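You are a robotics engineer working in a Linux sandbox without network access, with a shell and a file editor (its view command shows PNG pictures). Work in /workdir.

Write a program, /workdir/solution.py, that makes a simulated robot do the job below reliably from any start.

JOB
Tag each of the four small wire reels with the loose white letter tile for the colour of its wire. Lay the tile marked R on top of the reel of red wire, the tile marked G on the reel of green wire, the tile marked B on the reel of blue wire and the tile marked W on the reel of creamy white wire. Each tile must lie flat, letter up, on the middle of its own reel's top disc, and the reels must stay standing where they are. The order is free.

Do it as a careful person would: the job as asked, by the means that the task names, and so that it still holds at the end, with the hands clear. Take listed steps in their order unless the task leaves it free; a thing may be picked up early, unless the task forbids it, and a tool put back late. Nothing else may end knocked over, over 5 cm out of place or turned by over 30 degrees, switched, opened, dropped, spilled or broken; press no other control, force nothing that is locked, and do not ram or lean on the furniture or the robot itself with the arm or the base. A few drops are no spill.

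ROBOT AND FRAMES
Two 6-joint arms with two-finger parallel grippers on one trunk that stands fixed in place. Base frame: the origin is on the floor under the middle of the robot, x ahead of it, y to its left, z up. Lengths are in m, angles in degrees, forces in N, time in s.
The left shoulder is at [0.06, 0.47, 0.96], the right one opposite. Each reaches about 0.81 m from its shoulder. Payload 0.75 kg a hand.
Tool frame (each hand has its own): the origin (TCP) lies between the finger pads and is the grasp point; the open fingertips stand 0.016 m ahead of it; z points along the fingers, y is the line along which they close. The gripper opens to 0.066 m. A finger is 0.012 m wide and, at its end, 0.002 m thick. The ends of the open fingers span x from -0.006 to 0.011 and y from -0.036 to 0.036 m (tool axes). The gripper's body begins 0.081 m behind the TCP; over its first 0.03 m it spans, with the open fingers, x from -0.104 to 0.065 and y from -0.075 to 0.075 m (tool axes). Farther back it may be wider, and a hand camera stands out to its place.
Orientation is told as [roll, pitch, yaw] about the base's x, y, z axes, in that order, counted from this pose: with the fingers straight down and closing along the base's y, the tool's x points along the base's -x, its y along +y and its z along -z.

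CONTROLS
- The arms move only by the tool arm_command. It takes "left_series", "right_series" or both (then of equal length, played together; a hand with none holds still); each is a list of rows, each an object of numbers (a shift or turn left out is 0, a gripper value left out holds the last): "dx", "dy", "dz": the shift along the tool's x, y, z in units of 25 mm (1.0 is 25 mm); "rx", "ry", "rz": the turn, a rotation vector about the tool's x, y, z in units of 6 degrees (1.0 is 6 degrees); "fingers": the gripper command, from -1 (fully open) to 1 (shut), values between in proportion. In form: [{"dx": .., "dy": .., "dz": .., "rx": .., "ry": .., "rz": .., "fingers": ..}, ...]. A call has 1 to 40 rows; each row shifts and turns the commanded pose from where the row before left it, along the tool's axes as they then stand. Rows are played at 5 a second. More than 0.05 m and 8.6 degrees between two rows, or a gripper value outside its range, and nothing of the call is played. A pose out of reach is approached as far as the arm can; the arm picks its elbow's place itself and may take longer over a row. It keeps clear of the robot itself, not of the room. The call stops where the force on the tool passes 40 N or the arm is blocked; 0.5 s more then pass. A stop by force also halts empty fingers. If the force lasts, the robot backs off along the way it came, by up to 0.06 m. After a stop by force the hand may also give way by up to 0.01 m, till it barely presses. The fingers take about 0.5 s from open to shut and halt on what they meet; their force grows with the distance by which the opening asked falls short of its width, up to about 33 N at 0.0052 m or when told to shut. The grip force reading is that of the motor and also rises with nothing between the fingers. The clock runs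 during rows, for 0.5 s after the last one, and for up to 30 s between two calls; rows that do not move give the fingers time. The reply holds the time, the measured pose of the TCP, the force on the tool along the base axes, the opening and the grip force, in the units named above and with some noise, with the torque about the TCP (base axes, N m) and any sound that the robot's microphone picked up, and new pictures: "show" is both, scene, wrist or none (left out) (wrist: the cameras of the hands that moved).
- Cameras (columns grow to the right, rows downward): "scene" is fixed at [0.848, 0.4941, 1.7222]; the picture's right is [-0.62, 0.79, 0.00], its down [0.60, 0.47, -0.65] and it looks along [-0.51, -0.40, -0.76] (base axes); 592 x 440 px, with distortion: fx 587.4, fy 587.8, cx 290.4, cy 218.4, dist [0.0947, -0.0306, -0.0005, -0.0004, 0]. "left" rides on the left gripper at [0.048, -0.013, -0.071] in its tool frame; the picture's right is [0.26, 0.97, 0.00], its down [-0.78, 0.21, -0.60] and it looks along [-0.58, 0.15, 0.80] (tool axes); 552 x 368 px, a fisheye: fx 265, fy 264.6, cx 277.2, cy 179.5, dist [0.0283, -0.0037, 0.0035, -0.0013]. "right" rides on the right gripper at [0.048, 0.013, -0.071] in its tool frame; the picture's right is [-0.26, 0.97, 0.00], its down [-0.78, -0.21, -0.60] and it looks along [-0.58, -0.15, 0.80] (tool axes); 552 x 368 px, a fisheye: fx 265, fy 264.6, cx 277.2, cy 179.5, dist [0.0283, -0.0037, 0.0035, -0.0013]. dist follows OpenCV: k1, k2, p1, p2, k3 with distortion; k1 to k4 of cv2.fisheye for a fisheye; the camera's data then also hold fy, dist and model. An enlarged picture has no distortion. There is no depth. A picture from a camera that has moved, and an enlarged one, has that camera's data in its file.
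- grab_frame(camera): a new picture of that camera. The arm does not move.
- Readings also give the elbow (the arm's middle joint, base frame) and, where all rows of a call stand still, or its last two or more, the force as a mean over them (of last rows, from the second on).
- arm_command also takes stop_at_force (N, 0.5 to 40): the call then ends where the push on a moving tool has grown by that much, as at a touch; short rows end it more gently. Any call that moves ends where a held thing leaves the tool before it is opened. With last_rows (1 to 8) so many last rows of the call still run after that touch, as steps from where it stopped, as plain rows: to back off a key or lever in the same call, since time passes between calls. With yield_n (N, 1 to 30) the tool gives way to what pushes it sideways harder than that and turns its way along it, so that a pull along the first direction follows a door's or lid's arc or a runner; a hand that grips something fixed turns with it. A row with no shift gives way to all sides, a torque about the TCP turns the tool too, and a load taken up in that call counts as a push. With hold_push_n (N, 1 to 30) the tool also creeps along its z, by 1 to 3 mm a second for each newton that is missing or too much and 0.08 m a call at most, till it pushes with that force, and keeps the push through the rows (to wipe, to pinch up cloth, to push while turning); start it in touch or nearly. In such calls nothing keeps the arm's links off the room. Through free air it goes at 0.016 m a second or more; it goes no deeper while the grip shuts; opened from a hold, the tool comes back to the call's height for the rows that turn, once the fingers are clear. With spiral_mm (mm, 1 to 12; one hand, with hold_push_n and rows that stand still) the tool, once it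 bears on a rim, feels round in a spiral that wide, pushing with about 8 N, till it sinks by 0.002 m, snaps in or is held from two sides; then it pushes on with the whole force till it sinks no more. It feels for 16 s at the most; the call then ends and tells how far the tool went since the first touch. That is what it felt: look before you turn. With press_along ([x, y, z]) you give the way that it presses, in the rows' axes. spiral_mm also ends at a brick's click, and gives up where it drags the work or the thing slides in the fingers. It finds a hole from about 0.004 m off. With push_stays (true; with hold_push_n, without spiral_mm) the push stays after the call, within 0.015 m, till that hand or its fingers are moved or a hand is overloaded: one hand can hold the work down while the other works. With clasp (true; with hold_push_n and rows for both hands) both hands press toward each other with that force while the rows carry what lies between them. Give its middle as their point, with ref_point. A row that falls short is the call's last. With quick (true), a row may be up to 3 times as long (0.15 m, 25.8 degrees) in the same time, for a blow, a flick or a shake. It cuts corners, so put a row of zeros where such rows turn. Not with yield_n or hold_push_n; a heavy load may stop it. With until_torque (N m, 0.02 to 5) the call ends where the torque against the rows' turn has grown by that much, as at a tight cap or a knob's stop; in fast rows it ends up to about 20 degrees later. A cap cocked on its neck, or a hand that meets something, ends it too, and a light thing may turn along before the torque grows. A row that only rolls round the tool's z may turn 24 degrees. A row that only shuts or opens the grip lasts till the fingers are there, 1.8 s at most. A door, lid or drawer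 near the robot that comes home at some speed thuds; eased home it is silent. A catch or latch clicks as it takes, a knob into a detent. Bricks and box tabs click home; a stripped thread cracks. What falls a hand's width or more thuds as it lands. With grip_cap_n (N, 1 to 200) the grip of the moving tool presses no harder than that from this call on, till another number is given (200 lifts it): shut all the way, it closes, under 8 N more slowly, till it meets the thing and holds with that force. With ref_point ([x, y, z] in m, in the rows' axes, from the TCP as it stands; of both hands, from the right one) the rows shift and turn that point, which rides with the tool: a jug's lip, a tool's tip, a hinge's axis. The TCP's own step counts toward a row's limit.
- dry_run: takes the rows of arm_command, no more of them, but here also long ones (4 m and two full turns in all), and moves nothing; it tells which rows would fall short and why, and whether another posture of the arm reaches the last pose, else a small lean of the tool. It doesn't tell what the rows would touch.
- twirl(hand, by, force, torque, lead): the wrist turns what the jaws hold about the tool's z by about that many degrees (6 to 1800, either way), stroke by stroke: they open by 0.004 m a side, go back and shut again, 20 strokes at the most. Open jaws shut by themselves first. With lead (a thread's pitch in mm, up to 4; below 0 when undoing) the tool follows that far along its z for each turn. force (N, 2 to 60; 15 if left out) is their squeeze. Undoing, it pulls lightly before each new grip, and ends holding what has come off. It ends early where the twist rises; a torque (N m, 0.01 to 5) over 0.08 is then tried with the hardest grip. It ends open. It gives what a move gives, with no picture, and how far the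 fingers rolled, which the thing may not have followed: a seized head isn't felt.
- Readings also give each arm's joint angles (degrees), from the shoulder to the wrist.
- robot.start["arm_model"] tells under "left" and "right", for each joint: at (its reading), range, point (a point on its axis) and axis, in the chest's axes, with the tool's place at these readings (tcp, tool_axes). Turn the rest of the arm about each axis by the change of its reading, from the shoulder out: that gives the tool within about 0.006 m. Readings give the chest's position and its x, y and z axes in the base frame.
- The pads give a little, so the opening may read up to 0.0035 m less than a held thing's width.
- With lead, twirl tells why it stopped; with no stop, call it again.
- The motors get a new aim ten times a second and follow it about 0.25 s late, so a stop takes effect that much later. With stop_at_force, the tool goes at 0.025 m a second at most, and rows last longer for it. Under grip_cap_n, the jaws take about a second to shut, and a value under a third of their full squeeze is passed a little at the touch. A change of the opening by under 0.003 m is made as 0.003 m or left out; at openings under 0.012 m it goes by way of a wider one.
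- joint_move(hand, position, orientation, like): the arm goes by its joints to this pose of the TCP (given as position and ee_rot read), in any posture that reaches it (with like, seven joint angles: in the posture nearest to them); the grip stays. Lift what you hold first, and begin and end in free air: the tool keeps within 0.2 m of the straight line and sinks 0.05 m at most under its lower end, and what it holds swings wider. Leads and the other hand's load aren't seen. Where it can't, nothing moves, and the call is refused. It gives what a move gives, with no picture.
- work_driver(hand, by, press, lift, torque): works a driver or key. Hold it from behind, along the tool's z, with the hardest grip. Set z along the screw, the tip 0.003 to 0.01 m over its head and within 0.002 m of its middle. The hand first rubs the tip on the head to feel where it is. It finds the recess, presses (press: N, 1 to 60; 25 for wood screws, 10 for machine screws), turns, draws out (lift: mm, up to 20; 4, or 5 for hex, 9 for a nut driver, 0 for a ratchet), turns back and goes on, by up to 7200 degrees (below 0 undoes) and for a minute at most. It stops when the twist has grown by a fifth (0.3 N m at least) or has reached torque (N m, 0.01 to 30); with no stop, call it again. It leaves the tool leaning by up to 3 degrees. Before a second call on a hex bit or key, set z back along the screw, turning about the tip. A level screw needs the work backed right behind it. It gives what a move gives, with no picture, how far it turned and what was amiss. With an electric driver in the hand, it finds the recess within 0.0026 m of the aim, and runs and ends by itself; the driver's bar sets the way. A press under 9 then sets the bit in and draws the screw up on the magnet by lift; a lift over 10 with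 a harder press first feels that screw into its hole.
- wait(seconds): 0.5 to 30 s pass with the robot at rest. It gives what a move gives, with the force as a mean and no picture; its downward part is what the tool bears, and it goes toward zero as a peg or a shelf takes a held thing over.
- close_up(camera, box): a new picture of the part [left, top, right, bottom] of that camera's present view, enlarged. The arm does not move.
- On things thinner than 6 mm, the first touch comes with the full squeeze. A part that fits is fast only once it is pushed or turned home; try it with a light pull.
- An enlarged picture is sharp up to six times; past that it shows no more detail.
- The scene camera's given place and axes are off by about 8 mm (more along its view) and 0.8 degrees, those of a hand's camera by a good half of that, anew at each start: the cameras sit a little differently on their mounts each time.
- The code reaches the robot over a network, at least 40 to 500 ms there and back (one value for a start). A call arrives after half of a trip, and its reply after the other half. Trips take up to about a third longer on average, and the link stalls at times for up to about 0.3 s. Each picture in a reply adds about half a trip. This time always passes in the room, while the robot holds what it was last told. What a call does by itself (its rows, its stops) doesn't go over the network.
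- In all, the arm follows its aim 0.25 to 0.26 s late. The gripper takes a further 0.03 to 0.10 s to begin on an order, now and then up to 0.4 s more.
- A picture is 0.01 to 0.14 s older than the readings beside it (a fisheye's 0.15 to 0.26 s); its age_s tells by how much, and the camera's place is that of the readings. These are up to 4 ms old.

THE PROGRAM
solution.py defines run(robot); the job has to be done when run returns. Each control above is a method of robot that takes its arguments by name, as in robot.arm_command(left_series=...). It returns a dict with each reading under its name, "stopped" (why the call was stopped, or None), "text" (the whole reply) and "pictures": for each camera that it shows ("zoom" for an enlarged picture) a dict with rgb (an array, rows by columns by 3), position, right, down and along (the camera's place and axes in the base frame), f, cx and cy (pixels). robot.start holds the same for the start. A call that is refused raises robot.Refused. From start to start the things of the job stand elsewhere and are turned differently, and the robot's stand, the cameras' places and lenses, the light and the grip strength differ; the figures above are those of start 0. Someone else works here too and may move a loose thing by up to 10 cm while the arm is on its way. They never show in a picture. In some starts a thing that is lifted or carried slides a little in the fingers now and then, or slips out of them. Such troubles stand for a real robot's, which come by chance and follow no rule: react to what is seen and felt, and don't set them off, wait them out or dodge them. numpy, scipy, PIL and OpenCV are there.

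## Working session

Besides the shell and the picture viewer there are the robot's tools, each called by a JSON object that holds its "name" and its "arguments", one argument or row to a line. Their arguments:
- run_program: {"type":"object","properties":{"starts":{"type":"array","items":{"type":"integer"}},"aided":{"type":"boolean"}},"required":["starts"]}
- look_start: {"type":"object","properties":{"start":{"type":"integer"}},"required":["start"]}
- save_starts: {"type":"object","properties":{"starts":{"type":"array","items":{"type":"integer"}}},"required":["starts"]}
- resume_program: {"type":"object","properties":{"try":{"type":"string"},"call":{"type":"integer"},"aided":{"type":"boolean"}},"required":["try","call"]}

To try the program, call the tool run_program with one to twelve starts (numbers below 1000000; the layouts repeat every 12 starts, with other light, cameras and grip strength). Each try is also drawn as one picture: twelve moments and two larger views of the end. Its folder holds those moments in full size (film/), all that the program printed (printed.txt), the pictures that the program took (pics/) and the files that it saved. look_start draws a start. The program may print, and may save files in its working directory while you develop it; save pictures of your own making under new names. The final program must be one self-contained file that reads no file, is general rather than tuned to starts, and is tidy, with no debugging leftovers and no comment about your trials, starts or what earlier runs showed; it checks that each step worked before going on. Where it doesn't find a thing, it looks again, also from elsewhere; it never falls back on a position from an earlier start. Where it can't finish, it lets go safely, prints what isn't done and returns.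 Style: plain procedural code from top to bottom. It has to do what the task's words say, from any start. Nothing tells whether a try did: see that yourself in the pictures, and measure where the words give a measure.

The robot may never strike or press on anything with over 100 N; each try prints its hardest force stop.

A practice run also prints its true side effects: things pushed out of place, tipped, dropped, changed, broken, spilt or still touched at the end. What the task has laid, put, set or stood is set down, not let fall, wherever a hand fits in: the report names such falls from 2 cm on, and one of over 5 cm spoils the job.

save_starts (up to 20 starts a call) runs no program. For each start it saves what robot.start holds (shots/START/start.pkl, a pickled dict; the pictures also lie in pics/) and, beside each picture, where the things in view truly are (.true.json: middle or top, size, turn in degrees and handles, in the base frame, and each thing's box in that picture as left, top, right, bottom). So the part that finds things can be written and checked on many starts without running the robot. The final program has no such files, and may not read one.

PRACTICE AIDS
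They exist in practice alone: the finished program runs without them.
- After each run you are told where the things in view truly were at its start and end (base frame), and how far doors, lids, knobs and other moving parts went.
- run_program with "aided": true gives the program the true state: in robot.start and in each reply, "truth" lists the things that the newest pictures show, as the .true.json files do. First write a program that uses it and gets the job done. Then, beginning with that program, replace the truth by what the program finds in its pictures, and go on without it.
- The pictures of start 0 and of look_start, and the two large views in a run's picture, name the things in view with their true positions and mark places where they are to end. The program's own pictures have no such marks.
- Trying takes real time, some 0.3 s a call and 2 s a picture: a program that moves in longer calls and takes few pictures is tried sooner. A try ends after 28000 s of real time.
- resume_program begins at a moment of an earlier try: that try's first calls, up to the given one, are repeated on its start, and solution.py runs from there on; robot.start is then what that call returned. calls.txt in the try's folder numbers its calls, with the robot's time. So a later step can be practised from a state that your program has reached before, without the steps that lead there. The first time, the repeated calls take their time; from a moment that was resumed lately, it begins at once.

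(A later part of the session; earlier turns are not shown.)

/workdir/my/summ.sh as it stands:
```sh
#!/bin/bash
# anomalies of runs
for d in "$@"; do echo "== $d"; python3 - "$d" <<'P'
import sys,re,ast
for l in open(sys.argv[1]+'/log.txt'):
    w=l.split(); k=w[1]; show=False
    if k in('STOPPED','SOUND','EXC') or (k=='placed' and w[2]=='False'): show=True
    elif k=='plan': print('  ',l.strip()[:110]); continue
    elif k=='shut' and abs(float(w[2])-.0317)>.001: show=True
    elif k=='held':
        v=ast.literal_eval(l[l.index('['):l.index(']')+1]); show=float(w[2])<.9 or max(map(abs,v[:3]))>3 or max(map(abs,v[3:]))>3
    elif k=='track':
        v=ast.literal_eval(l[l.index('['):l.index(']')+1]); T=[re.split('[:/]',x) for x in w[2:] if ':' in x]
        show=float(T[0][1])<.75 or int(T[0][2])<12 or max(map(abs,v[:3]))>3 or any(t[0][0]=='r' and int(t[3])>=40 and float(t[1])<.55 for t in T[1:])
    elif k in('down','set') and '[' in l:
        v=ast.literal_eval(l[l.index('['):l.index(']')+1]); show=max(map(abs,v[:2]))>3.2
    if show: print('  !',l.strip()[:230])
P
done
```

{"name": "run_program", "arguments": {
  "starts": [154,155,156,157,158,159,160,161,162,163,164,165]
}}

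```text
start 154: the program ran to its end; ended at 460 s after 200 calls; force stops 0; side effects: none; picture: runs/025_start154/film.png
truly, at the start (base frame, m): letter tile middle [0.368, -0.126, 0.721], turned 90.0 degrees; wire reel middle [0.429, -0.221, 0.741], turned 6.0 degrees; letter tile middle [0.375, 0.01, 0.721], turned -90.0 degrees; wire reel middle [0.391, -0.062, 0.741], turned -58.0 degrees; letter tile middle [0.375, 0.065, 0.721], turned -90.0 degrees; wire reel middle [0.41, 0.12, 0.741], turned -90.0 degrees; letter tile middle [0.437, 0.223, 0.721], turned 68.0 degrees; wire reel middle [0.375, 0.314, 0.741], turned -63.0 degrees; piano contra b key middle [0.546, 0.271, 0.819], turned to -0.0 degrees (shut 0.0, open 3.0); piano great c key middle [0.547, 0.253, 0.819], turned to -0.0 degrees (shut 0.0, open 3.0); piano great d key middle [0.549, 0.227, 0.819], turned to -0.0 degrees (shut 0.0, open 3.0); piano contra a key middle [0.547, 0.297, 0.819], turned to -0.0 degrees (shut 0.0, open 3.0); letter tile middle [0.431, -0.303, 0.897], turned -90.0 degrees; piano great e key middle [0.547, 0.201, 0.819], turned to -0.0 degrees (shut 0.0, open 3.0); piano contra g key middle [0.547, 0.322, 0.819], turned to -0.0 degrees (shut 0.0, open 3.0); piano great f key middle [0.546, 0.182, 0.819], turned to -0.0 degrees (shut 0.0, open 3.0)
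truly, at the end (base frame, m): letter tile middle [0.43, -0.224, 0.764], turned 43.0 degrees; wire reel middle [0.429, -0.221, 0.741], turned 6.0 degrees; letter tile middle [0.392, -0.063, 0.764], turned -90.0 degrees; wire reel middle [0.391, -0.062, 0.741], turned -58.0 degrees; letter tile middle [0.412, 0.121, 0.764], turned -90.0 degrees; wire reel middle [0.41, 0.12, 0.741], turned -90.0 degrees; letter tile middle [0.375, 0.315, 0.764], turned 83.0 degrees; wire reel middle [0.375, 0.314, 0.741], turned -63.0 degrees; letter tile middle [0.431, -0.37, 0.897], turned -90.0 degrees; letter tile middle [0.431, -0.337, 0.897], turned -90.0 degrees; letter tile middle [0.431, -0.404, 0.897], turned -90.0 degrees; letter tile middle [0.431, -0.303, 0.897], turned -90.0 degrees; letter tile middle [0.431, -0.437, 0.897], turned -90.0 degrees; letter tile middle [0.431, -0.37, 0.828], turned -90.0 degrees; letter tile middle [0.431, -0.337, 0.828], turned -90.0 degrees; letter tile middle [0.431, -0.404, 0.828], turned -90.0 degrees
truly, parts that move: piano contra b key turns from 0 (shut) to 3 (open) degrees: -0 at the start, -0 to -0 on the way, -0 at the end; piano great c key turns from 0 (shut) to 3 (open) degrees: -0 at the start, -0 to -0 on the way, -0 at the end; piano great d key turns from 0 (shut) to 3 (open) degrees: -0 at the start, -0 to -0 on the way, -0 at the end; piano contra a key turns from 0 (shut) to 3 (open) degrees: -0 at the start, -0 to -0 on the way, -0 at the end; piano great e key turns from 0 (shut) to 3 (open) degrees: -0 at the start, -0 to -0 on the way, -0 at the end; piano contra g key turns from 0 (shut) to 3 (open) degrees: -0 at the start, -0 to -0 on the way, -0 at the end; piano great f key turns from 0 (shut) to 3 (open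) degrees: -0 at the start, -0 to -0 on the way, -0 at the end; piano middle f key turns from 0 (shut) to 3 (open) degrees: -0 at the start, -0 to -0 on the way, -0 at the end
All four reels are tagged.

start 155: the program ran to its end; ended at 465 s after 227 calls; force stops 0; side effects: none; picture: runs/025_start155/film.png
truly, at the start (base frame, m): letter tile middle [0.418, -0.119, 0.721], turned -102.0 degrees; wire reel middle [0.368, -0.246, 0.741], turned -100.0 degrees; letter tile middle [0.375, 0.01, 0.721], turned -90.0 degrees; wire reel middle [0.427, -0.045, 0.741], turned 80.0 degrees; letter tile middle [0.375, 0.065, 0.721], turned -90.0 degrees; wire reel middle [0.41, 0.12, 0.741], turned -90.0 degrees; letter tile middle [0.392, 0.218, 0.721], turned -168.0 degrees; wire reel middle [0.389, 0.317, 0.741], turned 2.0 degrees; piano contra a key middle [0.547, 0.297, 0.819], turned to -0.0 degrees (shut 0.0, open 3.0); piano contra b key middle [0.546, 0.271, 0.819], turned to -0.0 degrees (shut 0.0, open 3.0); piano contra g key middle [0.547, 0.322, 0.819], turned to -0.0 degrees (shut 0.0, open 3.0); piano great c key middle [0.547, 0.253, 0.819], turned to -0.0 degrees (shut 0.0, open 3.0); piano contra f key middle [0.546, 0.347, 0.819], turned to -0.0 degrees (shut 0.0, open 3.0); piano great d key middle [0.549, 0.227, 0.819], turned to -0.0 degrees (shut 0.0, open 3.0); piano contra a sharp key middle [0.583, 0.282, 0.827], turned to -0.0 degrees (shut 0.0, open 3.0); piano contra g sharp key middle [0.583, 0.309, 0.827], turned to -0.0 degrees (shut 0.0, open 3.0)
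truly, at the end (base frame, m): letter tile middle [0.368, -0.247, 0.764], turned -57.0 degrees; wire reel middle [0.368, -0.246, 0.741], turned -100.0 degrees; letter tile middle [0.427, -0.046, 0.764], turned -90.0 degrees; wire reel middle [0.427, -0.045, 0.741], turned 80.0 degrees; letter tile middle [0.411, 0.122, 0.764], turned -91.0 degrees; wire reel middle [0.41, 0.12, 0.741], turned -90.0 degrees; letter tile middle [0.389, 0.317, 0.764], turned -136.0 degrees; wire reel middle [0.389, 0.317, 0.741], turned 2.0 degrees; letter tile middle [0.431, -0.37, 0.897], turned -90.0 degrees; letter tile middle [0.431, -0.337, 0.897], turned -90.0 degrees; letter tile middle [0.431, -0.404, 0.897], turned -90.0 degrees; letter tile middle [0.431, -0.303, 0.897], turned -90.0 degrees; letter tile middle [0.431, -0.437, 0.897], turned -90.0 degrees; letter tile middle [0.431, -0.37, 0.828], turned -90.0 degrees; letter tile middle [0.431, -0.337, 0.828], turned -90.0 degrees; letter tile middle [0.431, -0.404, 0.828], turned -90.0 degrees
truly, parts that move: piano contra a key turns from 0 (shut) to 3 (open) degrees: -0 at the start, -0 to -0 on the way, -0 at the end; piano contra b key turns from 0 (shut) to 3 (open) degrees: -0 at the start, -0 to -0 on the way, -0 at the end; piano contra g key turns from 0 (shut) to 3 (open) degrees: -0 at the start, -0 to -0 on the way, -0 at the end; piano great c key turns from 0 (shut) to 3 (open) degrees: -0 at the start, -0 to -0 on the way, -0 at the end; piano contra f key turns from 0 (shut) to 3 (open) degrees: -0 at the start, -0 to -0 on the way, -0 at the end; piano great d key turns from 0 (shut) to 3 (open) degrees: -0 at the start, -0 to -0 on the way, -0 at the end; piano contra a sharp key turns from 0 (shut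) to 3 (open) degrees: -0 at the start, -0 to -0 on the way, -0 at the end; piano contra g sharp key turns from 0 (shut) to 3 (open) degrees: -0 at the start, -0 to -0 on the way, -0 at the end
All four reels are tagged.

start 156: the program ran to its end; ended at 413 s after 200 calls; force stops 0; side effects: none; picture: runs/025_start156/film.png
truly, at the start (base frame, m): letter tile middle [0.38, -0.12, 0.721], turned -90.0 degrees; wire reel middle [0.38, -0.204, 0.741], turned 177.0 degrees; letter tile middle [0.375, 0.01, 0.721], turned -90.0 degrees; wire reel middle [0.392, -0.047, 0.741], turned -167.0 degrees; letter tile middle [0.375, 0.065, 0.721], turned -90.0 degrees; wire reel middle [0.41, 0.12, 0.741], turned -90.0 degrees; letter tile middle [0.389, 0.184, 0.721], turned 134.0 degrees; wire reel middle [0.375, 0.281, 0.741], turned -98.0 degrees; letter tile middle [0.431, -0.303, 0.897], turned -90.0 degrees; piano middle e key middle [0.547, -0.128, 0.819], turned to -0.0 degrees (shut 0.0, open 3.0); piano middle f key middle [0.546, -0.147, 0.819], turned to -0.0 degrees (shut 0.0, open 3.0); piano middle d key middle [0.549, -0.103, 0.819], turned to -0.0 degrees (shut 0.0, open 3.0); piano middle c key middle [0.547, -0.077, 0.819], turned to -0.0 degrees (shut 0.0, open 3.0); piano middle g key middle [0.547, -0.172, 0.819], turned to -0.0 degrees (shut 0.0, open 3.0); piano small b key middle [0.546, -0.058, 0.819], turned to -0.0 degrees (shut 0.0, open 3.0); piano middle a key middle [0.547, -0.198, 0.819], turned to -0.0 degrees (shut 0.0, open 3.0)
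truly, at the end (base frame, m): letter tile middle [0.383, -0.205, 0.764], turned -90.0 degrees; wire reel middle [0.38, -0.204, 0.741], turned 177.0 degrees; letter tile middle [0.394, -0.049, 0.764], turned -90.0 degrees; wire reel middle [0.392, -0.047, 0.741], turned -167.0 degrees; letter tile middle [0.41, 0.122, 0.764], turned -90.0 degrees; wire reel middle [0.41, 0.12, 0.741], turned -90.0 degrees; letter tile middle [0.375, 0.281, 0.764], turned 119.0 degrees; wire reel middle [0.375, 0.281, 0.741], turned -98.0 degrees; letter tile middle [0.431, -0.37, 0.897], turned -90.0 degrees; letter tile middle [0.431, -0.337, 0.897], turned -90.0 degrees; letter tile middle [0.431, -0.404, 0.897], turned -90.0 degrees; letter tile middle [0.431, -0.303, 0.897], turned -90.0 degrees; letter tile middle [0.431, -0.437, 0.897], turned -90.0 degrees; letter tile middle [0.431, -0.37, 0.828], turned -90.0 degrees; letter tile middle [0.431, -0.337, 0.828], turned -90.0 degrees; letter tile middle [0.431, -0.404, 0.828], turned -90.0 degrees
truly, parts that move: piano middle e key turns from 0 (shut) to 3 (open) degrees: -0 at the start, -0 to -0 on the way, -0 at the end; piano middle f key turns from 0 (shut) to 3 (open) degrees: -0 at the start, -0 to -0 on the way, -0 at the end; piano middle d key turns from 0 (shut) to 3 (open) degrees: -0 at the start, -0 to -0 on the way, -0 at the end; piano middle c key turns from 0 (shut) to 3 (open) degrees: -0 at the start, -0 to -0 on the way, -0 at the end; piano middle g key turns from 0 (shut) to 3 (open) degrees: -0 at the start, -0 to -0 on the way, -0 at the end; piano small b key turns from 0 (shut) to 3 (open) degrees: -0 at the start, -0 to -0 on the way, -0 at the end; piano middle a key turns from 0 (shut) to 3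 (open) degrees: -0 at the start, -0 to -0 on the way, -0 at the end; piano great b key turns from 0 (shut) to 3 (open) degrees: -0 at the start, -0 to -0 on the way, -0 at the end
All four reels are tagged.

start 157: the program ran to its end; ended at 669 s after 312 calls; force stops 0; side effects: none; picture: runs/025_start157/film.png
truly, at the start (base frame, m): letter tile middle [0.33, -0.07, 0.721], turned -90.0 degrees; wire reel middle [0.332, -0.16, 0.741], turned 50.0 degrees; letter tile middle [0.325, 0.06, 0.721], turned -90.0 degrees; wire reel middle [0.368, -0.01, 0.741], turned -83.0 degrees; letter tile middle [0.307, 0.148, 0.721], turned -168.0 degrees; wire reel middle [0.378, 0.175, 0.741], turned -178.0 degrees; letter tile middle [0.32, 0.238, 0.721], turned 40.0 degrees; wire reel middle [0.378, 0.361, 0.741], turned -162.0 degrees; piano contra b key middle [0.496, 0.321, 0.819], turned to -0.0 degrees (shut 0.0, open 3.0); piano contra a key middle [0.497, 0.347, 0.819], turned to -0.0 degrees (shut 0.0, open 3.0); piano great c key middle [0.497, 0.303, 0.819], turned to -0.0 degrees (shut 0.0, open 3.0); piano contra g key middle [0.497, 0.372, 0.819], turned to -0.0 degrees (shut 0.0, open 3.0); piano great d key middle [0.499, 0.277, 0.819], turned to -0.0 degrees (shut 0.0, open 3.0); piano contra f key middle [0.496, 0.397, 0.819], turned to -0.0 degrees (shut 0.0, open 3.0); piano great e key middle [0.497, 0.251, 0.819], turned to -0.0 degrees (shut 0.0, open 3.0); piano contra e key middle [0.497, 0.416, 0.819], turned to -0.0 degrees (shut 0.0, open 3.0)
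truly, at the end (base frame, m): letter tile middle [0.331, -0.16, 0.764], turned -91.0 degrees; wire reel middle [0.332, -0.16, 0.741], turned 50.0 degrees; letter tile middle [0.339, -0.008, 0.764], turned -90.0 degrees; wire reel middle [0.338, -0.009, 0.741], turned -80.0 degrees; letter tile middle [0.377, 0.175, 0.764], turned -93.0 degrees; wire reel middle [0.378, 0.175, 0.741], turned -178.0 degrees; letter tile middle [0.379, 0.36, 0.764], turned 85.0 degrees; wire reel middle [0.378, 0.361, 0.741], turned -162.0 degrees; letter tile middle [0.381, -0.354, 0.897], turned -90.0 degrees; letter tile middle [0.381, -0.387, 0.897], turned -90.0 degrees; letter tile middle [0.381, -0.32, 0.897], turned -90.0 degrees; letter tile middle [0.381, -0.354, 0.828], turned -90.0 degrees; letter tile middle [0.381, -0.32, 0.828], turned -90.0 degrees; light box middle [0.395, -0.383, 0.829], turned -90.0 degrees; letter tile middle [0.381, -0.287, 0.828], turned -90.0 degrees; letter tile middle [0.381, -0.354, 0.758], turned -90.0 degrees
truly, parts that move: piano contra b key turns from 0 (shut) to 3 (open) degrees: -0 at the start, -0 to -0 on the way, -0 at the end; piano contra a key turns from 0 (shut) to 3 (open) degrees: -0 at the start, -0 to -0 on the way, -0 at the end; piano great c key turns from 0 (shut) to 3 (open) degrees: -0 at the start, -0 to -0 on the way, -0 at the end; piano contra g key turns from 0 (shut) to 3 (open) degrees: -0 at the start, -0 to -0 on the way, -0 at the end; piano great d key turns from 0 (shut) to 3 (open) degrees: -0 at the start, -0 to -0 on the way, -0 at the end; piano contra f key turns from 0 (shut) to 3 (open) degrees: -0 at the start, -0 to -0 on the way, -0 at the end; piano great e key turns from 0 (shut) to 3 (open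) degrees: -0 at the start, -0 to -0 on the way, -0 at the end; piano contra e key turns from 0 (shut) to 3 (open) degrees: -0 at the start, -0 to -0 on the way, -0 at the end
All four reels are tagged.

start 158: the program ran to its end; ended at 326 s after 168 calls; force stops 0; side effects: none; picture: runs/025_start158/film.png
truly, at the start (base frame, m): letter tile middle [0.43, -0.12, 0.721], turned -90.0 degrees; wire reel middle [0.483, -0.205, 0.741], turned 175.0 degrees; letter tile middle [0.425, 0.01, 0.721], turned -90.0 degrees; wire reel middle [0.447, -0.05, 0.741], turned -67.0 degrees; letter tile middle [0.425, 0.065, 0.721], turned -90.0 degrees; wire reel middle [0.46, 0.12, 0.741], turned -90.0 degrees; letter tile middle [0.446, 0.194, 0.721], turned 38.0 degrees; wire reel middle [0.429, 0.293, 0.741], turned -69.0 degrees; letter tile middle [0.481, -0.303, 0.897], turned -90.0 degrees; letter tile middle [0.481, -0.337, 0.897], turned -90.0 degrees; piano middle f key middle [0.596, -0.147, 0.819], turned to -0.0 degrees (shut 0.0, open 3.0); piano middle g key middle [0.597, -0.172, 0.819], turned to -0.0 degrees (shut 0.0, open 3.0); piano middle e key middle [0.597, -0.128, 0.819], turned to -0.0 degrees (shut 0.0, open 3.0); piano middle a key middle [0.597, -0.198, 0.819], turned to -0.0 degrees (shut 0.0, open 3.0); piano middle d key middle [0.599, -0.103, 0.819], turned to -0.0 degrees (shut 0.0, open 3.0); letter tile middle [0.481, -0.303, 0.758], turned -90.0 degrees
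truly, at the end (base frame, m): letter tile middle [0.484, -0.206, 0.764], turned -105.0 degrees; wire reel middle [0.483, -0.205, 0.741], turned 175.0 degrees; letter tile middle [0.449, -0.051, 0.764], turned -90.0 degrees; wire reel middle [0.447, -0.05, 0.741], turned -67.0 degrees; letter tile middle [0.46, 0.121, 0.764], turned -89.0 degrees; wire reel middle [0.46, 0.12, 0.741], turned -90.0 degrees; letter tile middle [0.432, 0.292, 0.764], turned 52.0 degrees; wire reel middle [0.429, 0.293, 0.741], turned -69.0 degrees; letter tile middle [0.481, -0.37, 0.897], turned -90.0 degrees; letter tile middle [0.481, -0.337, 0.897], turned -90.0 degrees; letter tile middle [0.481, -0.404, 0.897], turned -90.0 degrees; letter tile middle [0.481, -0.303, 0.897], turned -90.0 degrees; letter tile middle [0.481, -0.437, 0.897], turned -90.0 degrees; letter tile middle [0.481, -0.37, 0.828], turned -90.0 degrees; letter tile middle [0.481, -0.337, 0.828], turned -90.0 degrees; letter tile middle [0.481, -0.404, 0.828], turned -90.0 degrees
truly, parts that move: piano middle f key turns from 0 (shut) to 3 (open) degrees: -0 at the start, -0 to -0 on the way, -0 at the end; piano middle g key turns from 0 (shut) to 3 (open) degrees: -0 at the start, -0 to -0 on the way, -0 at the end; piano middle e key turns from 0 (shut) to 3 (open) degrees: -0 at the start, -0 to -0 on the way, -0 at the end; piano middle a key turns from 0 (shut) to 3 (open) degrees: -0 at the start, -0 to -0 on the way, -0 at the end; piano middle d key turns from 0 (shut) to 3 (open) degrees: -0 at the start, -0 to -0 on the way, -0 at the end; light box power switch turns from -7 (shut) to 7 (open) degrees: 7 at the start, 7 to 7 on the way, 7 at the end; piano contra b key turns from 0 (shut) to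 3 (open) degrees: -0 at the start, -0 to -0 on the way, -0 at the end; piano contra a key turns from 0 (shut) to 3 (open) degrees: -0 at the start, -0 to -0 on the way, -0 at the end
All four reels are tagged.

start 159: the program ran to its end; ended at 568 s after 257 calls; force stops 0; side effects: none; picture: runs/025_start159/film.png
truly, at the start (base frame, m): letter tile middle [0.426, -0.135, 0.721], turned -99.0 degrees; wire reel middle [0.4, -0.216, 0.741], turned -152.0 degrees; letter tile middle [0.36, -0.009, 0.721], turned 2.0 degrees; wire reel middle [0.433, -0.054, 0.741], turned 105.0 degrees; letter tile middle [0.375, 0.065, 0.721], turned -90.0 degrees; wire reel middle [0.383, 0.128, 0.741], turned 90.0 degrees; letter tile middle [0.397, 0.2, 0.721], turned -49.0 degrees; wire reel middle [0.385, 0.306, 0.741], turned -27.0 degrees; piano great e key middle [0.547, 0.201, 0.819], turned to -0.0 degrees (shut 0.0, open 3.0); piano great f key middle [0.546, 0.182, 0.819], turned to -0.0 degrees (shut 0.0, open 3.0); piano great d key middle [0.549, 0.227, 0.819], turned to -0.0 degrees (shut 0.0, open 3.0); piano great g key middle [0.547, 0.157, 0.819], turned to -0.0 degrees (shut 0.0, open 3.0); piano great c key middle [0.547, 0.253, 0.819], turned to -0.0 degrees (shut 0.0, open 3.0); piano great a key middle [0.547, 0.132, 0.819], turned to -0.0 degrees (shut 0.0, open 3.0); piano contra b key middle [0.546, 0.271, 0.819], turned to -0.0 degrees (shut 0.0, open 3.0); letter tile middle [0.431, -0.303, 0.897], turned -90.0 degrees
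truly, at the end (base frame, m): letter tile middle [0.4, -0.216, 0.764], turned -84.0 degrees; wire reel middle [0.4, -0.216, 0.741], turned -152.0 degrees; letter tile middle [0.434, -0.055, 0.764], turned 92.0 degrees; wire reel middle [0.433, -0.054, 0.741], turned 105.0 degrees; letter tile middle [0.384, 0.128, 0.764], turned -91.0 degrees; wire reel middle [0.383, 0.128, 0.741], turned 90.0 degrees; letter tile middle [0.384, 0.307, 0.764], turned -64.0 degrees; wire reel middle [0.385, 0.306, 0.741], turned -27.0 degrees; letter tile middle [0.431, -0.37, 0.897], turned -90.0 degrees; letter tile middle [0.431, -0.337, 0.897], turned -90.0 degrees; letter tile middle [0.431, -0.404, 0.897], turned -90.0 degrees; letter tile middle [0.431, -0.303, 0.897], turned -90.0 degrees; letter tile middle [0.431, -0.437, 0.897], turned -90.0 degrees; letter tile middle [0.431, -0.37, 0.828], turned -90.0 degrees; letter tile middle [0.431, -0.337, 0.828], turned -90.0 degrees; letter tile middle [0.431, -0.404, 0.828], turned -90.0 degrees
truly, parts that move: piano great e key turns from 0 (shut) to 3 (open) degrees: -0 at the start, -0 to -0 on the way, -0 at the end; piano great f key turns from 0 (shut) to 3 (open) degrees: -0 at the start, -0 to -0 on the way, -0 at the end; piano great d key turns from 0 (shut) to 3 (open) degrees: -0 at the start, -0 to -0 on the way, -0 at the end; piano great g key turns from 0 (shut) to 3 (open) degrees: -0 at the start, -0 to -0 on the way, -0 at the end; piano great c key turns from 0 (shut) to 3 (open) degrees: -0 at the start, -0 to -0 on the way, -0 at the end; piano great a key turns from 0 (shut) to 3 (open) degrees: -0 at the start, -0 to -0 on the way, -0 at the end; piano contra b key turns from 0 (shut) to 3 (open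) degrees: -0 at the start, -0 to -0 on the way, -0 at the end; piano middle f key turns from 0 (shut) to 3 (open) degrees: -0 at the start, -0 to -0 on the way, -0 at the end
All four reels are tagged.

start 160: the program ran to its end; ended at 465 s after 239 calls; force stops 0; side effects: none; picture: runs/025_start160/film.png
truly, at the start (base frame, m): letter tile middle [0.33, -0.12, 0.721], turned -90.0 degrees; wire reel middle [0.371, -0.188, 0.741], turned -165.0 degrees; letter tile middle [0.325, 0.01, 0.721], turned -90.0 degrees; wire reel middle [0.347, -0.047, 0.741], turned 74.0 degrees; letter tile middle [0.325, 0.065, 0.721], turned -90.0 degrees; wire reel middle [0.319, 0.123, 0.741], turned 88.0 degrees; letter tile middle [0.338, 0.221, 0.721], turned -114.0 degrees; wire reel middle [0.335, 0.303, 0.741], turned 92.0 degrees; piano great e key middle [0.497, 0.201, 0.819], turned to -0.0 degrees (shut 0.0, open 3.0); piano great f key middle [0.496, 0.182, 0.819], turned to -0.0 degrees (shut 0.0, open 3.0); piano great d key middle [0.499, 0.227, 0.819], turned to -0.0 degrees (shut 0.0, open 3.0); piano great c key middle [0.497, 0.253, 0.819], turned to -0.0 degrees (shut 0.0, open 3.0); piano great g key middle [0.497, 0.157, 0.819], turned to -0.0 degrees (shut 0.0, open 3.0); piano contra b key middle [0.496, 0.271, 0.819], turned to -0.0 degrees (shut 0.0, open 3.0); piano great a key middle [0.497, 0.132, 0.819], turned to -0.0 degrees (shut 0.0, open 3.0); piano contra a key middle [0.497, 0.297, 0.819], turned to -0.0 degrees (shut 0.0, open 3.0)
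truly, at the end (base frame, m): letter tile middle [0.371, -0.187, 0.764], turned -90.0 degrees; wire reel middle [0.371, -0.188, 0.741], turned -165.0 degrees; letter tile middle [0.374, -0.059, 0.764], turned -90.0 degrees; wire reel middle [0.375, -0.059, 0.741], turned 74.0 degrees; letter tile middle [0.319, 0.123, 0.764], turned -89.0 degrees; wire reel middle [0.319, 0.123, 0.741], turned 88.0 degrees; letter tile middle [0.334, 0.303, 0.764], turned -99.0 degrees; wire reel middle [0.335, 0.303, 0.741], turned 92.0 degrees; letter tile middle [0.381, -0.37, 0.897], turned -90.0 degrees; letter tile middle [0.381, -0.337, 0.897], turned -90.0 degrees; letter tile middle [0.381, -0.404, 0.897], turned -90.0 degrees; letter tile middle [0.381, -0.303, 0.897], turned -90.0 degrees; letter tile middle [0.381, -0.437, 0.897], turned -90.0 degrees; letter tile middle [0.381, -0.37, 0.828], turned -90.0 degrees; letter tile middle [0.381, -0.337, 0.828], turned -90.0 degrees; letter tile middle [0.381, -0.404, 0.828], turned -90.0 degrees
truly, parts that move: piano great e key turns from 0 (shut) to 3 (open) degrees: -0 at the start, -0 to -0 on the way, -0 at the end; piano great f key turns from 0 (shut) to 3 (open) degrees: -0 at the start, -0 to -0 on the way, -0 at the end; piano great d key turns from 0 (shut) to 3 (open) degrees: -0 at the start, -0 to -0 on the way, -0 at the end; piano great c key turns from 0 (shut) to 3 (open) degrees: -0 at the start, -0 to -0 on the way, -0 at the end; piano great g key turns from 0 (shut) to 3 (open) degrees: -0 at the start, -0 to -0 on the way, -0 at the end; piano contra b key turns from 0 (shut) to 3 (open) degrees: -0 at the start, -0 to -0 on the way, -0 at the end; piano great a key turns from 0 (shut) to 3 (open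) degrees: -0 at the start, -0 to -0 on the way, -0 at the end; piano contra a key turns from 0 (shut) to 3 (open) degrees: -0 at the start, -0 to -0 on the way, -0 at the end
All four reels are tagged.

start 161: the program ran to its end; ended at 508 s after 200 calls; force stops 0; side effects: none; picture: runs/025_start161/film.png
truly, at the start (base frame, m): letter tile middle [0.38, -0.07, 0.721], turned -90.0 degrees; wire reel middle [0.391, -0.161, 0.741], turned 29.0 degrees; letter tile middle [0.375, 0.06, 0.721], turned -90.0 degrees; wire reel middle [0.426, 0.004, 0.741], turned 70.0 degrees; letter tile middle [0.375, 0.115, 0.721], turned -90.0 degrees; wire reel middle [0.432, 0.174, 0.741], turned 11.0 degrees; letter tile middle [0.373, 0.264, 0.721], turned -119.0 degrees; wire reel middle [0.433, 0.354, 0.741], turned 100.0 degrees; piano great c key middle [0.547, 0.303, 0.819], turned to -0.0 degrees (shut 0.0, open 3.0); piano contra b key middle [0.546, 0.321, 0.819], turned to -0.0 degrees (shut 0.0, open 3.0); piano great d key middle [0.549, 0.277, 0.819], turned to -0.0 degrees (shut 0.0, open 3.0); piano contra a key middle [0.547, 0.347, 0.819], turned to -0.0 degrees (shut 0.0, open 3.0); piano great e key middle [0.547, 0.251, 0.819], turned to -0.0 degrees (shut 0.0, open 3.0); piano great f key middle [0.546, 0.232, 0.819], turned to -0.0 degrees (shut 0.0, open 3.0); piano contra g key middle [0.547, 0.372, 0.819], turned to -0.0 degrees (shut 0.0, open 3.0); piano contra f key middle [0.546, 0.397, 0.819], turned to -0.0 degrees (shut 0.0, open 3.0)
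truly, at the end (base frame, m): letter tile middle [0.403, -0.193, 0.764], turned -135.0 degrees; wire reel middle [0.4, -0.19, 0.741], turned 29.0 degrees; letter tile middle [0.425, 0.002, 0.764], turned -103.0 degrees; wire reel middle [0.424, -0.002, 0.741], turned 71.0 degrees; letter tile middle [0.434, 0.174, 0.764], turned -90.0 degrees; wire reel middle [0.432, 0.174, 0.741], turned 11.0 degrees; letter tile middle [0.434, 0.354, 0.764], turned -88.0 degrees; wire reel middle [0.433, 0.354, 0.741], turned 100.0 degrees; letter tile middle [0.431, -0.354, 0.897], turned -90.0 degrees; letter tile middle [0.431, -0.387, 0.897], turned -90.0 degrees; letter tile middle [0.431, -0.32, 0.897], turned -90.0 degrees; letter tile middle [0.431, -0.287, 0.897], turned -90.0 degrees; letter tile middle [0.431, -0.354, 0.828], turned -90.0 degrees; letter tile middle [0.431, -0.32, 0.828], turned -90.0 degrees; letter tile middle [0.431, -0.287, 0.828], turned -90.0 degrees; light box middle [0.445, -0.383, 0.829], turned -90.0 degrees
truly, parts that move: piano great c key turns from 0 (shut) to 3 (open) degrees: -0 at the start, -0 to -0 on the way, -0 at the end; piano contra b key turns from 0 (shut) to 3 (open) degrees: -0 at the start, -0 to -0 on the way, -0 at the end; piano great d key turns from 0 (shut) to 3 (open) degrees: -0 at the start, -0 to -0 on the way, -0 at the end; piano contra a key turns from 0 (shut) to 3 (open) degrees: -0 at the start, -0 to -0 on the way, -0 at the end; piano great e key turns from 0 (shut) to 3 (open) degrees: -0 at the start, -0 to -0 on the way, -0 at the end; piano great f key turns from 0 (shut) to 3 (open) degrees: -0 at the start, -0 to -0 on the way, -0 at the end; piano contra g key turns from 0 (shut) to 3 (open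) degrees: -0 at the start, -0 to -0 on the way, -0 at the end; piano contra f key turns from 0 (shut) to 3 (open) degrees: -0 at the start, -0 to -0 on the way, -0 at the end
All four reels are tagged.

start 162: the program ran to its end; ended at 958 s after 365 calls; force stops 0; side effects: spare letter b on the floor; spare letter b was dropped, not set down; picture: runs/025_start162/film.png
truly, at the start (base frame, m): letter tile middle [0.33, -0.07, 0.721], turned -90.0 degrees; wire reel middle [0.346, -0.162, 0.741], turned -39.0 degrees; letter tile middle [0.325, 0.061, 0.721], turned -89.0 degrees; wire reel middle [0.346, 0.01, 0.741], turned 74.0 degrees; letter tile middle [0.325, 0.115, 0.721], turned -90.0 degrees; wire reel middle [0.374, 0.172, 0.741], turned 93.0 degrees; letter tile middle [0.345, 0.262, 0.721], turned 100.0 degrees; wire reel middle [0.363, 0.367, 0.741], turned 85.0 degrees; piano great c key middle [0.497, 0.303, 0.819], turned to -0.0 degrees (shut 0.0, open 3.0); piano great d key middle [0.499, 0.277, 0.819], turned to -0.0 degrees (shut 0.0, open 3.0); piano contra b key middle [0.496, 0.321, 0.819], turned to -0.0 degrees (shut 0.0, open 3.0); piano great e key middle [0.497, 0.251, 0.819], turned to -0.0 degrees (shut 0.0, open 3.0); piano contra a key middle [0.497, 0.347, 0.819], turned to -0.0 degrees (shut 0.0, open 3.0); piano great f key middle [0.496, 0.232, 0.819], turned to -0.0 degrees (shut 0.0, open 3.0); piano great c sharp key middle [0.533, 0.291, 0.827], turned to -0.0 degrees (shut 0.0, open 3.0); piano contra g key middle [0.497, 0.372, 0.819], turned to -0.0 degrees (shut 0.0, open 3.0)
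truly, at the end (base frame, m): letter tile middle [0.365, -0.139, 0.764], turned -91.0 degrees; wire reel middle [0.364, -0.138, 0.741], turned -37.0 degrees; letter tile middle [0.346, 0.008, 0.764], turned -88.0 degrees; wire reel middle [0.346, 0.008, 0.741], turned 73.0 degrees; wire reel middle [0.374, 0.172, 0.741], turned 93.0 degrees; letter tile middle [0.364, 0.367, 0.764], turned 99.0 degrees; wire reel middle [0.363, 0.367, 0.741], turned 85.0 degrees; letter tile middle [0.381, -0.354, 0.897], turned -90.0 degrees; letter tile middle [0.381, -0.387, 0.897], turned -90.0 degrees; letter tile middle [0.381, -0.32, 0.897], turned -90.0 degrees; letter tile middle [0.381, -0.287, 0.897], turned -90.0 degrees; letter tile middle [0.381, -0.253, 0.897], turned -90.0 degrees; letter tile middle [0.381, -0.354, 0.828], turned -90.0 degrees; letter tile middle [0.381, -0.32, 0.828], turned -90.0 degrees; light box middle [0.395, -0.383, 0.829], turned -90.0 degrees; letter tile middle [0.381, -0.287, 0.828], turned -90.0 degrees
truly, parts that move: piano great c key turns from 0 (shut) to 3 (open) degrees: -0 at the start, -0 to -0 on the way, -0 at the end; piano great d key turns from 0 (shut) to 3 (open) degrees: -0 at the start, -0 to -0 on the way, -0 at the end; piano contra b key turns from 0 (shut) to 3 (open) degrees: -0 at the start, -0 to -0 on the way, -0 at the end; piano great e key turns from 0 (shut) to 3 (open) degrees: -0 at the start, -0 to -0 on the way, -0 at the end; piano contra a key turns from 0 (shut) to 3 (open) degrees: -0 at the start, -0 to -0 on the way, -0 at the end; piano great f key turns from 0 (shut) to 3 (open) degrees: -0 at the start, -0 to -0 on the way, -0 at the end; piano great c sharp key turns from 0 (shut) to 3 (open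) degrees: -0 at the start, -0 to -0 on the way, -0 at the end; piano contra g key turns from 0 (shut) to 3 (open) degrees: -0 at the start, -0 to -0 on the way, -0 at the end
Not on their reels: tiles B

start 163: the program ran to its end; ended at 386 s after 198 calls; force stops 0; side effects: none; picture: runs/025_start163/film.png
truly, at the start (base frame, m): letter tile middle [0.317, -0.128, 0.721], turned -88.0 degrees; wire reel middle [0.342, -0.229, 0.741], turned -86.0 degrees; letter tile middle [0.325, 0.011, 0.721], turned -90.0 degrees; wire reel middle [0.326, -0.04, 0.741], turned 24.0 degrees; letter tile middle [0.325, 0.065, 0.721], turned -90.0 degrees; wire reel middle [0.36, 0.12, 0.741], turned -90.0 degrees; letter tile middle [0.393, 0.212, 0.721], turned -80.0 degrees; wire reel middle [0.358, 0.304, 0.741], turned -94.0 degrees; piano contra g sharp key middle [0.533, 0.309, 0.827], turned to -0.0 degrees (shut 0.0, open 3.0); piano contra f sharp key middle [0.533, 0.336, 0.827], turned to -0.0 degrees (shut 0.0, open 3.0); piano contra g key middle [0.497, 0.322, 0.819], turned to -0.0 degrees (shut 0.0, open 3.0); piano contra a key middle [0.497, 0.297, 0.819], turned to -0.0 degrees (shut 0.0, open 3.0); piano contra a sharp key middle [0.533, 0.282, 0.827], turned to -0.0 degrees (shut 0.0, open 3.0); piano contra f key middle [0.496, 0.347, 0.819], turned to -0.0 degrees (shut 0.0, open 3.0); piano contra b key middle [0.496, 0.271, 0.819], turned to -0.0 degrees (shut 0.0, open 3.0); piano contra e key middle [0.497, 0.366, 0.819], turned to -0.0 degrees (shut 0.0, open 3.0)
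truly, at the end (base frame, m): letter tile middle [0.343, -0.229, 0.764], turned -88.0 degrees; wire reel middle [0.342, -0.229, 0.741], turned -86.0 degrees; letter tile middle [0.327, -0.044, 0.764], turned -105.0 degrees; wire reel middle [0.326, -0.043, 0.741], turned 24.0 degrees; letter tile middle [0.361, 0.12, 0.764], turned -89.0 degrees; wire reel middle [0.36, 0.12, 0.741], turned -90.0 degrees; letter tile middle [0.358, 0.304, 0.764], turned -80.0 degrees; wire reel middle [0.358, 0.304, 0.741], turned -94.0 degrees; letter tile middle [0.381, -0.37, 0.897], turned -90.0 degrees; letter tile middle [0.381, -0.337, 0.897], turned -90.0 degrees; letter tile middle [0.381, -0.404, 0.897], turned -90.0 degrees; letter tile middle [0.381, -0.303, 0.897], turned -90.0 degrees; letter tile middle [0.381, -0.437, 0.897], turned -90.0 degrees; letter tile middle [0.381, -0.37, 0.828], turned -90.0 degrees; letter tile middle [0.381, -0.337, 0.828], turned -90.0 degrees; letter tile middle [0.381, -0.404, 0.828], turned -90.0 degrees
truly, parts that move: piano contra g sharp key turns from 0 (shut) to 3 (open) degrees: -0 at the start, -0 to -0 on the way, -0 at the end; piano contra f sharp key turns from 0 (shut) to 3 (open) degrees: -0 at the start, -0 to -0 on the way, -0 at the end; piano contra g key turns from 0 (shut) to 3 (open) degrees: -0 at the start, -0 to -0 on the way, -0 at the end; piano contra a key turns from 0 (shut) to 3 (open) degrees: -0 at the start, -0 to -0 on the way, -0 at the end; piano contra a sharp key turns from 0 (shut) to 3 (open) degrees: -0 at the start, -0 to -0 on the way, -0 at the end; piano contra f key turns from 0 (shut) to 3 (open) degrees: -0 at the start, -0 to -0 on the way, -0 at the end; piano contra b key turns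 from 0 (shut) to 3 (open) degrees: -0 at the start, -0 to -0 on the way, -0 at the end; piano contra e key turns from 0 (shut) to 3 (open) degrees: -0 at the start, -0 to -0 on the way, -0 at the end
All four reels are tagged.

start 164: the program ran to its end; ended at 533 s after 253 calls; force stops 0; side effects: none; picture: runs/025_start164/film.png
truly, at the start (base frame, m): letter tile middle [0.401, -0.14, 0.721], turned 167.0 degrees; wire reel middle [0.38, -0.224, 0.741], turned -89.0 degrees; letter tile middle [0.375, 0.01, 0.721], turned -89.0 degrees; wire reel middle [0.389, -0.04, 0.741], turned -10.0 degrees; letter tile middle [0.375, 0.065, 0.721], turned -90.0 degrees; wire reel middle [0.41, 0.12, 0.741], turned -90.0 degrees; letter tile middle [0.372, 0.187, 0.721], turned 116.0 degrees; wire reel middle [0.38, 0.305, 0.741], turned 128.0 degrees; piano great c key middle [0.547, 0.253, 0.819], turned to -0.0 degrees (shut 0.0, open 3.0); piano contra b key middle [0.546, 0.272, 0.819], turned to -0.0 degrees (shut 0.0, open 3.0); piano great d key middle [0.549, 0.227, 0.819], turned to -0.0 degrees (shut 0.0, open 3.0); piano great e key middle [0.547, 0.201, 0.819], turned to -0.0 degrees (shut 0.0, open 3.0); piano contra a key middle [0.547, 0.297, 0.819], turned to -0.0 degrees (shut 0.0, open 3.0); piano great f key middle [0.546, 0.182, 0.819], turned to -0.0 degrees (shut 0.0, open 3.0); piano contra g key middle [0.547, 0.322, 0.819], turned to -0.0 degrees (shut 0.0, open 3.0); piano great g key middle [0.547, 0.157, 0.819], turned to -0.0 degrees (shut 0.0, open 3.0)
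truly, at the end (base frame, m): letter tile middle [0.38, -0.223, 0.764], turned 166.0 degrees; wire reel middle [0.38, -0.224, 0.741], turned -89.0 degrees; letter tile middle [0.389, -0.044, 0.764], turned -115.0 degrees; wire reel middle [0.389, -0.046, 0.741], turned -10.0 degrees; letter tile middle [0.412, 0.121, 0.764], turned -89.0 degrees; wire reel middle [0.41, 0.12, 0.741], turned -90.0 degrees; letter tile middle [0.38, 0.305, 0.764], turned 101.0 degrees; wire reel middle [0.38, 0.305, 0.741], turned 128.0 degrees; letter tile middle [0.432, -0.37, 0.897], turned -90.0 degrees; letter tile middle [0.432, -0.336, 0.897], turned -90.0 degrees; letter tile middle [0.432, -0.403, 0.897], turned -90.0 degrees; letter tile middle [0.432, -0.303, 0.897], turned -90.0 degrees; letter tile middle [0.432, -0.437, 0.897], turned -90.0 degrees; letter tile middle [0.432, -0.37, 0.828], turned -90.0 degrees; letter tile middle [0.432, -0.336, 0.828], turned -90.0 degrees; letter tile middle [0.432, -0.403, 0.828], turned -90.0 degrees
truly, parts that move: piano great c key turns from 0 (shut) to 3 (open) degrees: -0 at the start, -0 to -0 on the way, -0 at the end; piano contra b key turns from 0 (shut) to 3 (open) degrees: -0 at the start, -0 to -0 on the way, -0 at the end; piano great d key turns from 0 (shut) to 3 (open) degrees: -0 at the start, -0 to -0 on the way, -0 at the end; piano great e key turns from 0 (shut) to 3 (open) degrees: -0 at the start, -0 to -0 on the way, -0 at the end; piano contra a key turns from 0 (shut) to 3 (open) degrees: -0 at the start, -0 to -0 on the way, -0 at the end; piano great f key turns from 0 (shut) to 3 (open) degrees: -0 at the start, -0 to -0 on the way, -0 at the end; piano contra g key turns from 0 (shut) to 3 (open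) degrees: -0 at the start, -0 to -0 on the way, -0 at the end; piano great g key turns from 0 (shut) to 3 (open) degrees: -0 at the start, -0 to -0 on the way, -0 at the end
All four reels are tagged.

start 165: the program ran to its end; ended at 439 s after 193 calls; force stops 0; side effects: none; picture: runs/025_start165/film.png
truly, at the start (base frame, m): letter tile middle [0.443, -0.077, 0.721], turned 73.0 degrees; wire reel middle [0.429, -0.178, 0.741], turned -175.0 degrees; letter tile middle [0.425, 0.06, 0.721], turned -90.0 degrees; wire reel middle [0.474, -0.002, 0.741], turned 56.0 degrees; letter tile middle [0.446, 0.097, 0.721], turned -90.0 degrees; wire reel middle [0.46, 0.17, 0.742], turned -90.0 degrees; letter tile middle [0.438, 0.233, 0.721], turned 56.0 degrees; wire reel middle [0.466, 0.329, 0.741], turned 120.0 degrees; letter tile middle [0.481, -0.253, 0.897], turned -90.0 degrees; piano middle f key middle [0.596, -0.097, 0.819], turned to -0.0 degrees (shut 0.0, open 3.0); piano middle g key middle [0.597, -0.122, 0.819], turned to -0.0 degrees (shut 0.0, open 3.0); piano middle e key middle [0.597, -0.078, 0.819], turned to -0.0 degrees (shut 0.0, open 3.0); piano contra b key middle [0.596, 0.321, 0.819], turned to -0.0 degrees (shut 0.0, open 3.0); piano great c key middle [0.597, 0.303, 0.819], turned to -0.0 degrees (shut 0.0, open 3.0); letter tile middle [0.481, -0.287, 0.828], turned -90.0 degrees; piano middle a key middle [0.597, -0.148, 0.819], turned to -0.0 degrees (shut 0.0, open 3.0)
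truly, at the end (base frame, m): letter tile middle [0.431, -0.18, 0.764], turned 56.0 degrees; wire reel middle [0.429, -0.178, 0.741], turned -175.0 degrees; letter tile middle [0.475, -0.003, 0.764], turned -120.0 degrees; wire reel middle [0.474, -0.002, 0.741], turned 56.0 degrees; letter tile middle [0.462, 0.174, 0.764], turned -90.0 degrees; wire reel middle [0.461, 0.172, 0.741], turned -92.0 degrees; letter tile middle [0.467, 0.329, 0.764], turned 72.0 degrees; wire reel middle [0.466, 0.329, 0.741], turned 120.0 degrees; letter tile middle [0.481, -0.354, 0.897], turned -90.0 degrees; letter tile middle [0.481, -0.387, 0.897], turned -90.0 degrees; letter tile middle [0.481, -0.32, 0.897], turned -90.0 degrees; letter tile middle [0.481, -0.287, 0.897], turned -90.0 degrees; letter tile middle [0.481, -0.354, 0.828], turned -90.0 degrees; letter tile middle [0.481, -0.32, 0.828], turned -90.0 degrees; light box power switch middle [0.499, -0.493, 0.943], turned to 7.0 degrees (shut -7.0, open 7.0); letter tile middle [0.481, -0.287, 0.828], turned -90.0 degrees
truly, parts that move: piano middle f key turns from 0 (shut) to 3 (open) degrees: -0 at the start, -0 to -0 on the way, -0 at the end; piano middle g key turns from 0 (shut) to 3 (open) degrees: -0 at the start, -0 to -0 on the way, -0 at the end; piano middle e key turns from 0 (shut) to 3 (open) degrees: -0 at the start, -0 to -0 on the way, -0 at the end; piano contra b key turns from 0 (shut) to 3 (open) degrees: -0 at the start, -0 to -0 on the way, -0 at the end; piano great c key turns from 0 (shut) to 3 (open) degrees: -0 at the start, -0 to -0 on the way, -0 at the end; piano middle a key turns from 0 (shut) to 3 (open) degrees: -0 at the start, -0 to -0 on the way, -0 at the end; piano middle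 d key turns from 0 (shut) to 3 (open) degrees: -0 at the start, -0 to -0 on the way, -0 at the end; light box power switch turns from -7 (shut) to 7 (open) degrees: 7 at the start, 7 to 7 on the way, 7 at the end
All four reels are tagged.
```

```bash
cd /workdir; my/summ.sh runs/025_start162; grep MAP runs/025_start162/log.txt | cut -c1-260; cat my/mc.py
```

```text
== runs/025_start162
   #22 plan B left 0.3041 (0.4212 0.5095 6 0.044 None)
  ! #41 STOPPED stopped in row 1 (left hand): the held thing left the tool; the commanded pose is now the measured one | clock: 104.8 left_position: [0.3206, 0.1177, 0.7907] left_ee_rot: [-0.6, -3.7, 0.4] left_force: [-3.0, 4.9, -0.2]
  ! #41 held 0 0 0 [0.0, 0.0, 0.0, 0.0, 0.0, 0.0] None
  ! #41 placed False 0.0112
   #120 plan W left 0.4768 (0.4747 9.837 12 0.044 None)
  ! #136 STOPPED stopped in row 1 (left hand): the held thing left the tool; the commanded pose is now the measured one | clock: 403.3 left_position: [0.3435, 0.2695, 0.751] left_ee_rot: [0.4, -9.9, 10.9] left_force: [0.6, -0.9, -0.1]
  ! #136 placed False 0
   #146 plan R right 1.891 (1.904 0.5276 12 0.04 None)
   #181 plan W left 1.932 (1.931 9.84 12 0.044 None)
   #216 plan G left 22.88 (23.66 45 4 0 [0.0, 12.0, 0.0, 0.0, 0.0, 0.0])
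   #244 plan G left 18.66 (18.55 1.922 12 0.037 None)
#20 MAP tB(0.324,0.116,0) tW(0.343,0.263,-170) tR(0.330,-0.068,0) tG(0.324,0.062,1) rW(0.360,0.367) rB(0.373,0.173) rG(0.347,0.012) rR(0.346,-0.159) edge 0.286 box -0.240
#117 MAP tB?(0.320,0.116,-175) tG(0.324,0.062,1) tR(0.330,-0.069,0) tW(0.343,0.262,-170) rG(0.346,0.011) rB(0.372,0.173) rR(0.365,-0.136) rW(0.360,0.368) edge 0.286 box -0.240
#143 MAP tB?(0.320,0.116,-175) tG(0.324,0.062,1) tR(0.330,-0.069,0) tW(0.341,0.265,-170) rG(0.346,0.011) rR(0.365,-0.136) rW(0.360,0.368) rB(0.372,0.174) edge 0.286 box -0.240
#178 MAP tB?(0.320,0.116,-175) tG(0.324,0.062,1) tW(0.341,0.265,-170) tR(0.365,-0.137,-0^) rG(0.346,0.011) rW(0.360,0.368) rB(0.372,0.174) rR(0.364,-0.136) edge 0.286 box -0.240
#214 MAP tB?(0.320,0.116,-175) tG(0.324,0.062,1) tR(0.365,-0.137,-0^) tW(0.361,0.367,-170^) rG(0.346,0.011) rR(0.364,-0.136) rB(0.372,0.173) rW(0.360,0.367) edge 0.286 box -0.240
#242 MAP tB?(0.320,0.116,-175) tR(0.365,-0.137,-0^) tW(0.361,0.367,-170^) tG(0.323,0.079,2) rG(0.346,0.011) rR(0.364,-0.136) rB(0.372,0.173) rW(0.360,0.367) edge 0.286 box -0.240
#275 MAP tB?(0.320,0.116,-175) tR(0.365,-0.137,-0^) tW(0.361,0.367,-170^) tG(0.345,0.009,2^) rB(0.372,0.173) rW(0.360,0.367) rR(0.364,-0.137) rG(0.346,0.009) edge 0.286 box -0.240
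#362 MAP tB?(0.320,0.116,-175) tG(0.346,0.009,2^) tR(0.365,-0.138,-0^) tW(0.361,0.367,-170^) rR(0.365,-0.137) rB(0.373,0.172) rG(0.345,0.007) rW(0.360,0.367) edge 0.286 box -0.240
exec(open('/workdir/my/lib.py').read())
# mc.py ncols scale dir calls...
R=replay(sys.argv[3]); ims=[]
for c in map(int,sys.argv[4:]):
    c=min(R,key=lambda k:abs(k-c)); im=cv2.imread(R[c][1]); im=(255*(im/255)**.75).astype('u1'); s=float(sys.argv[2])
    im=cv2.resize(im,None,fx=s,fy=s,interpolation=cv2.INTER_AREA); cv2.putText(im,str(c),(4,16),0,.55,(0,255,255),2); ims.append(im)
mont(ims,int(sys.argv[1]))
```

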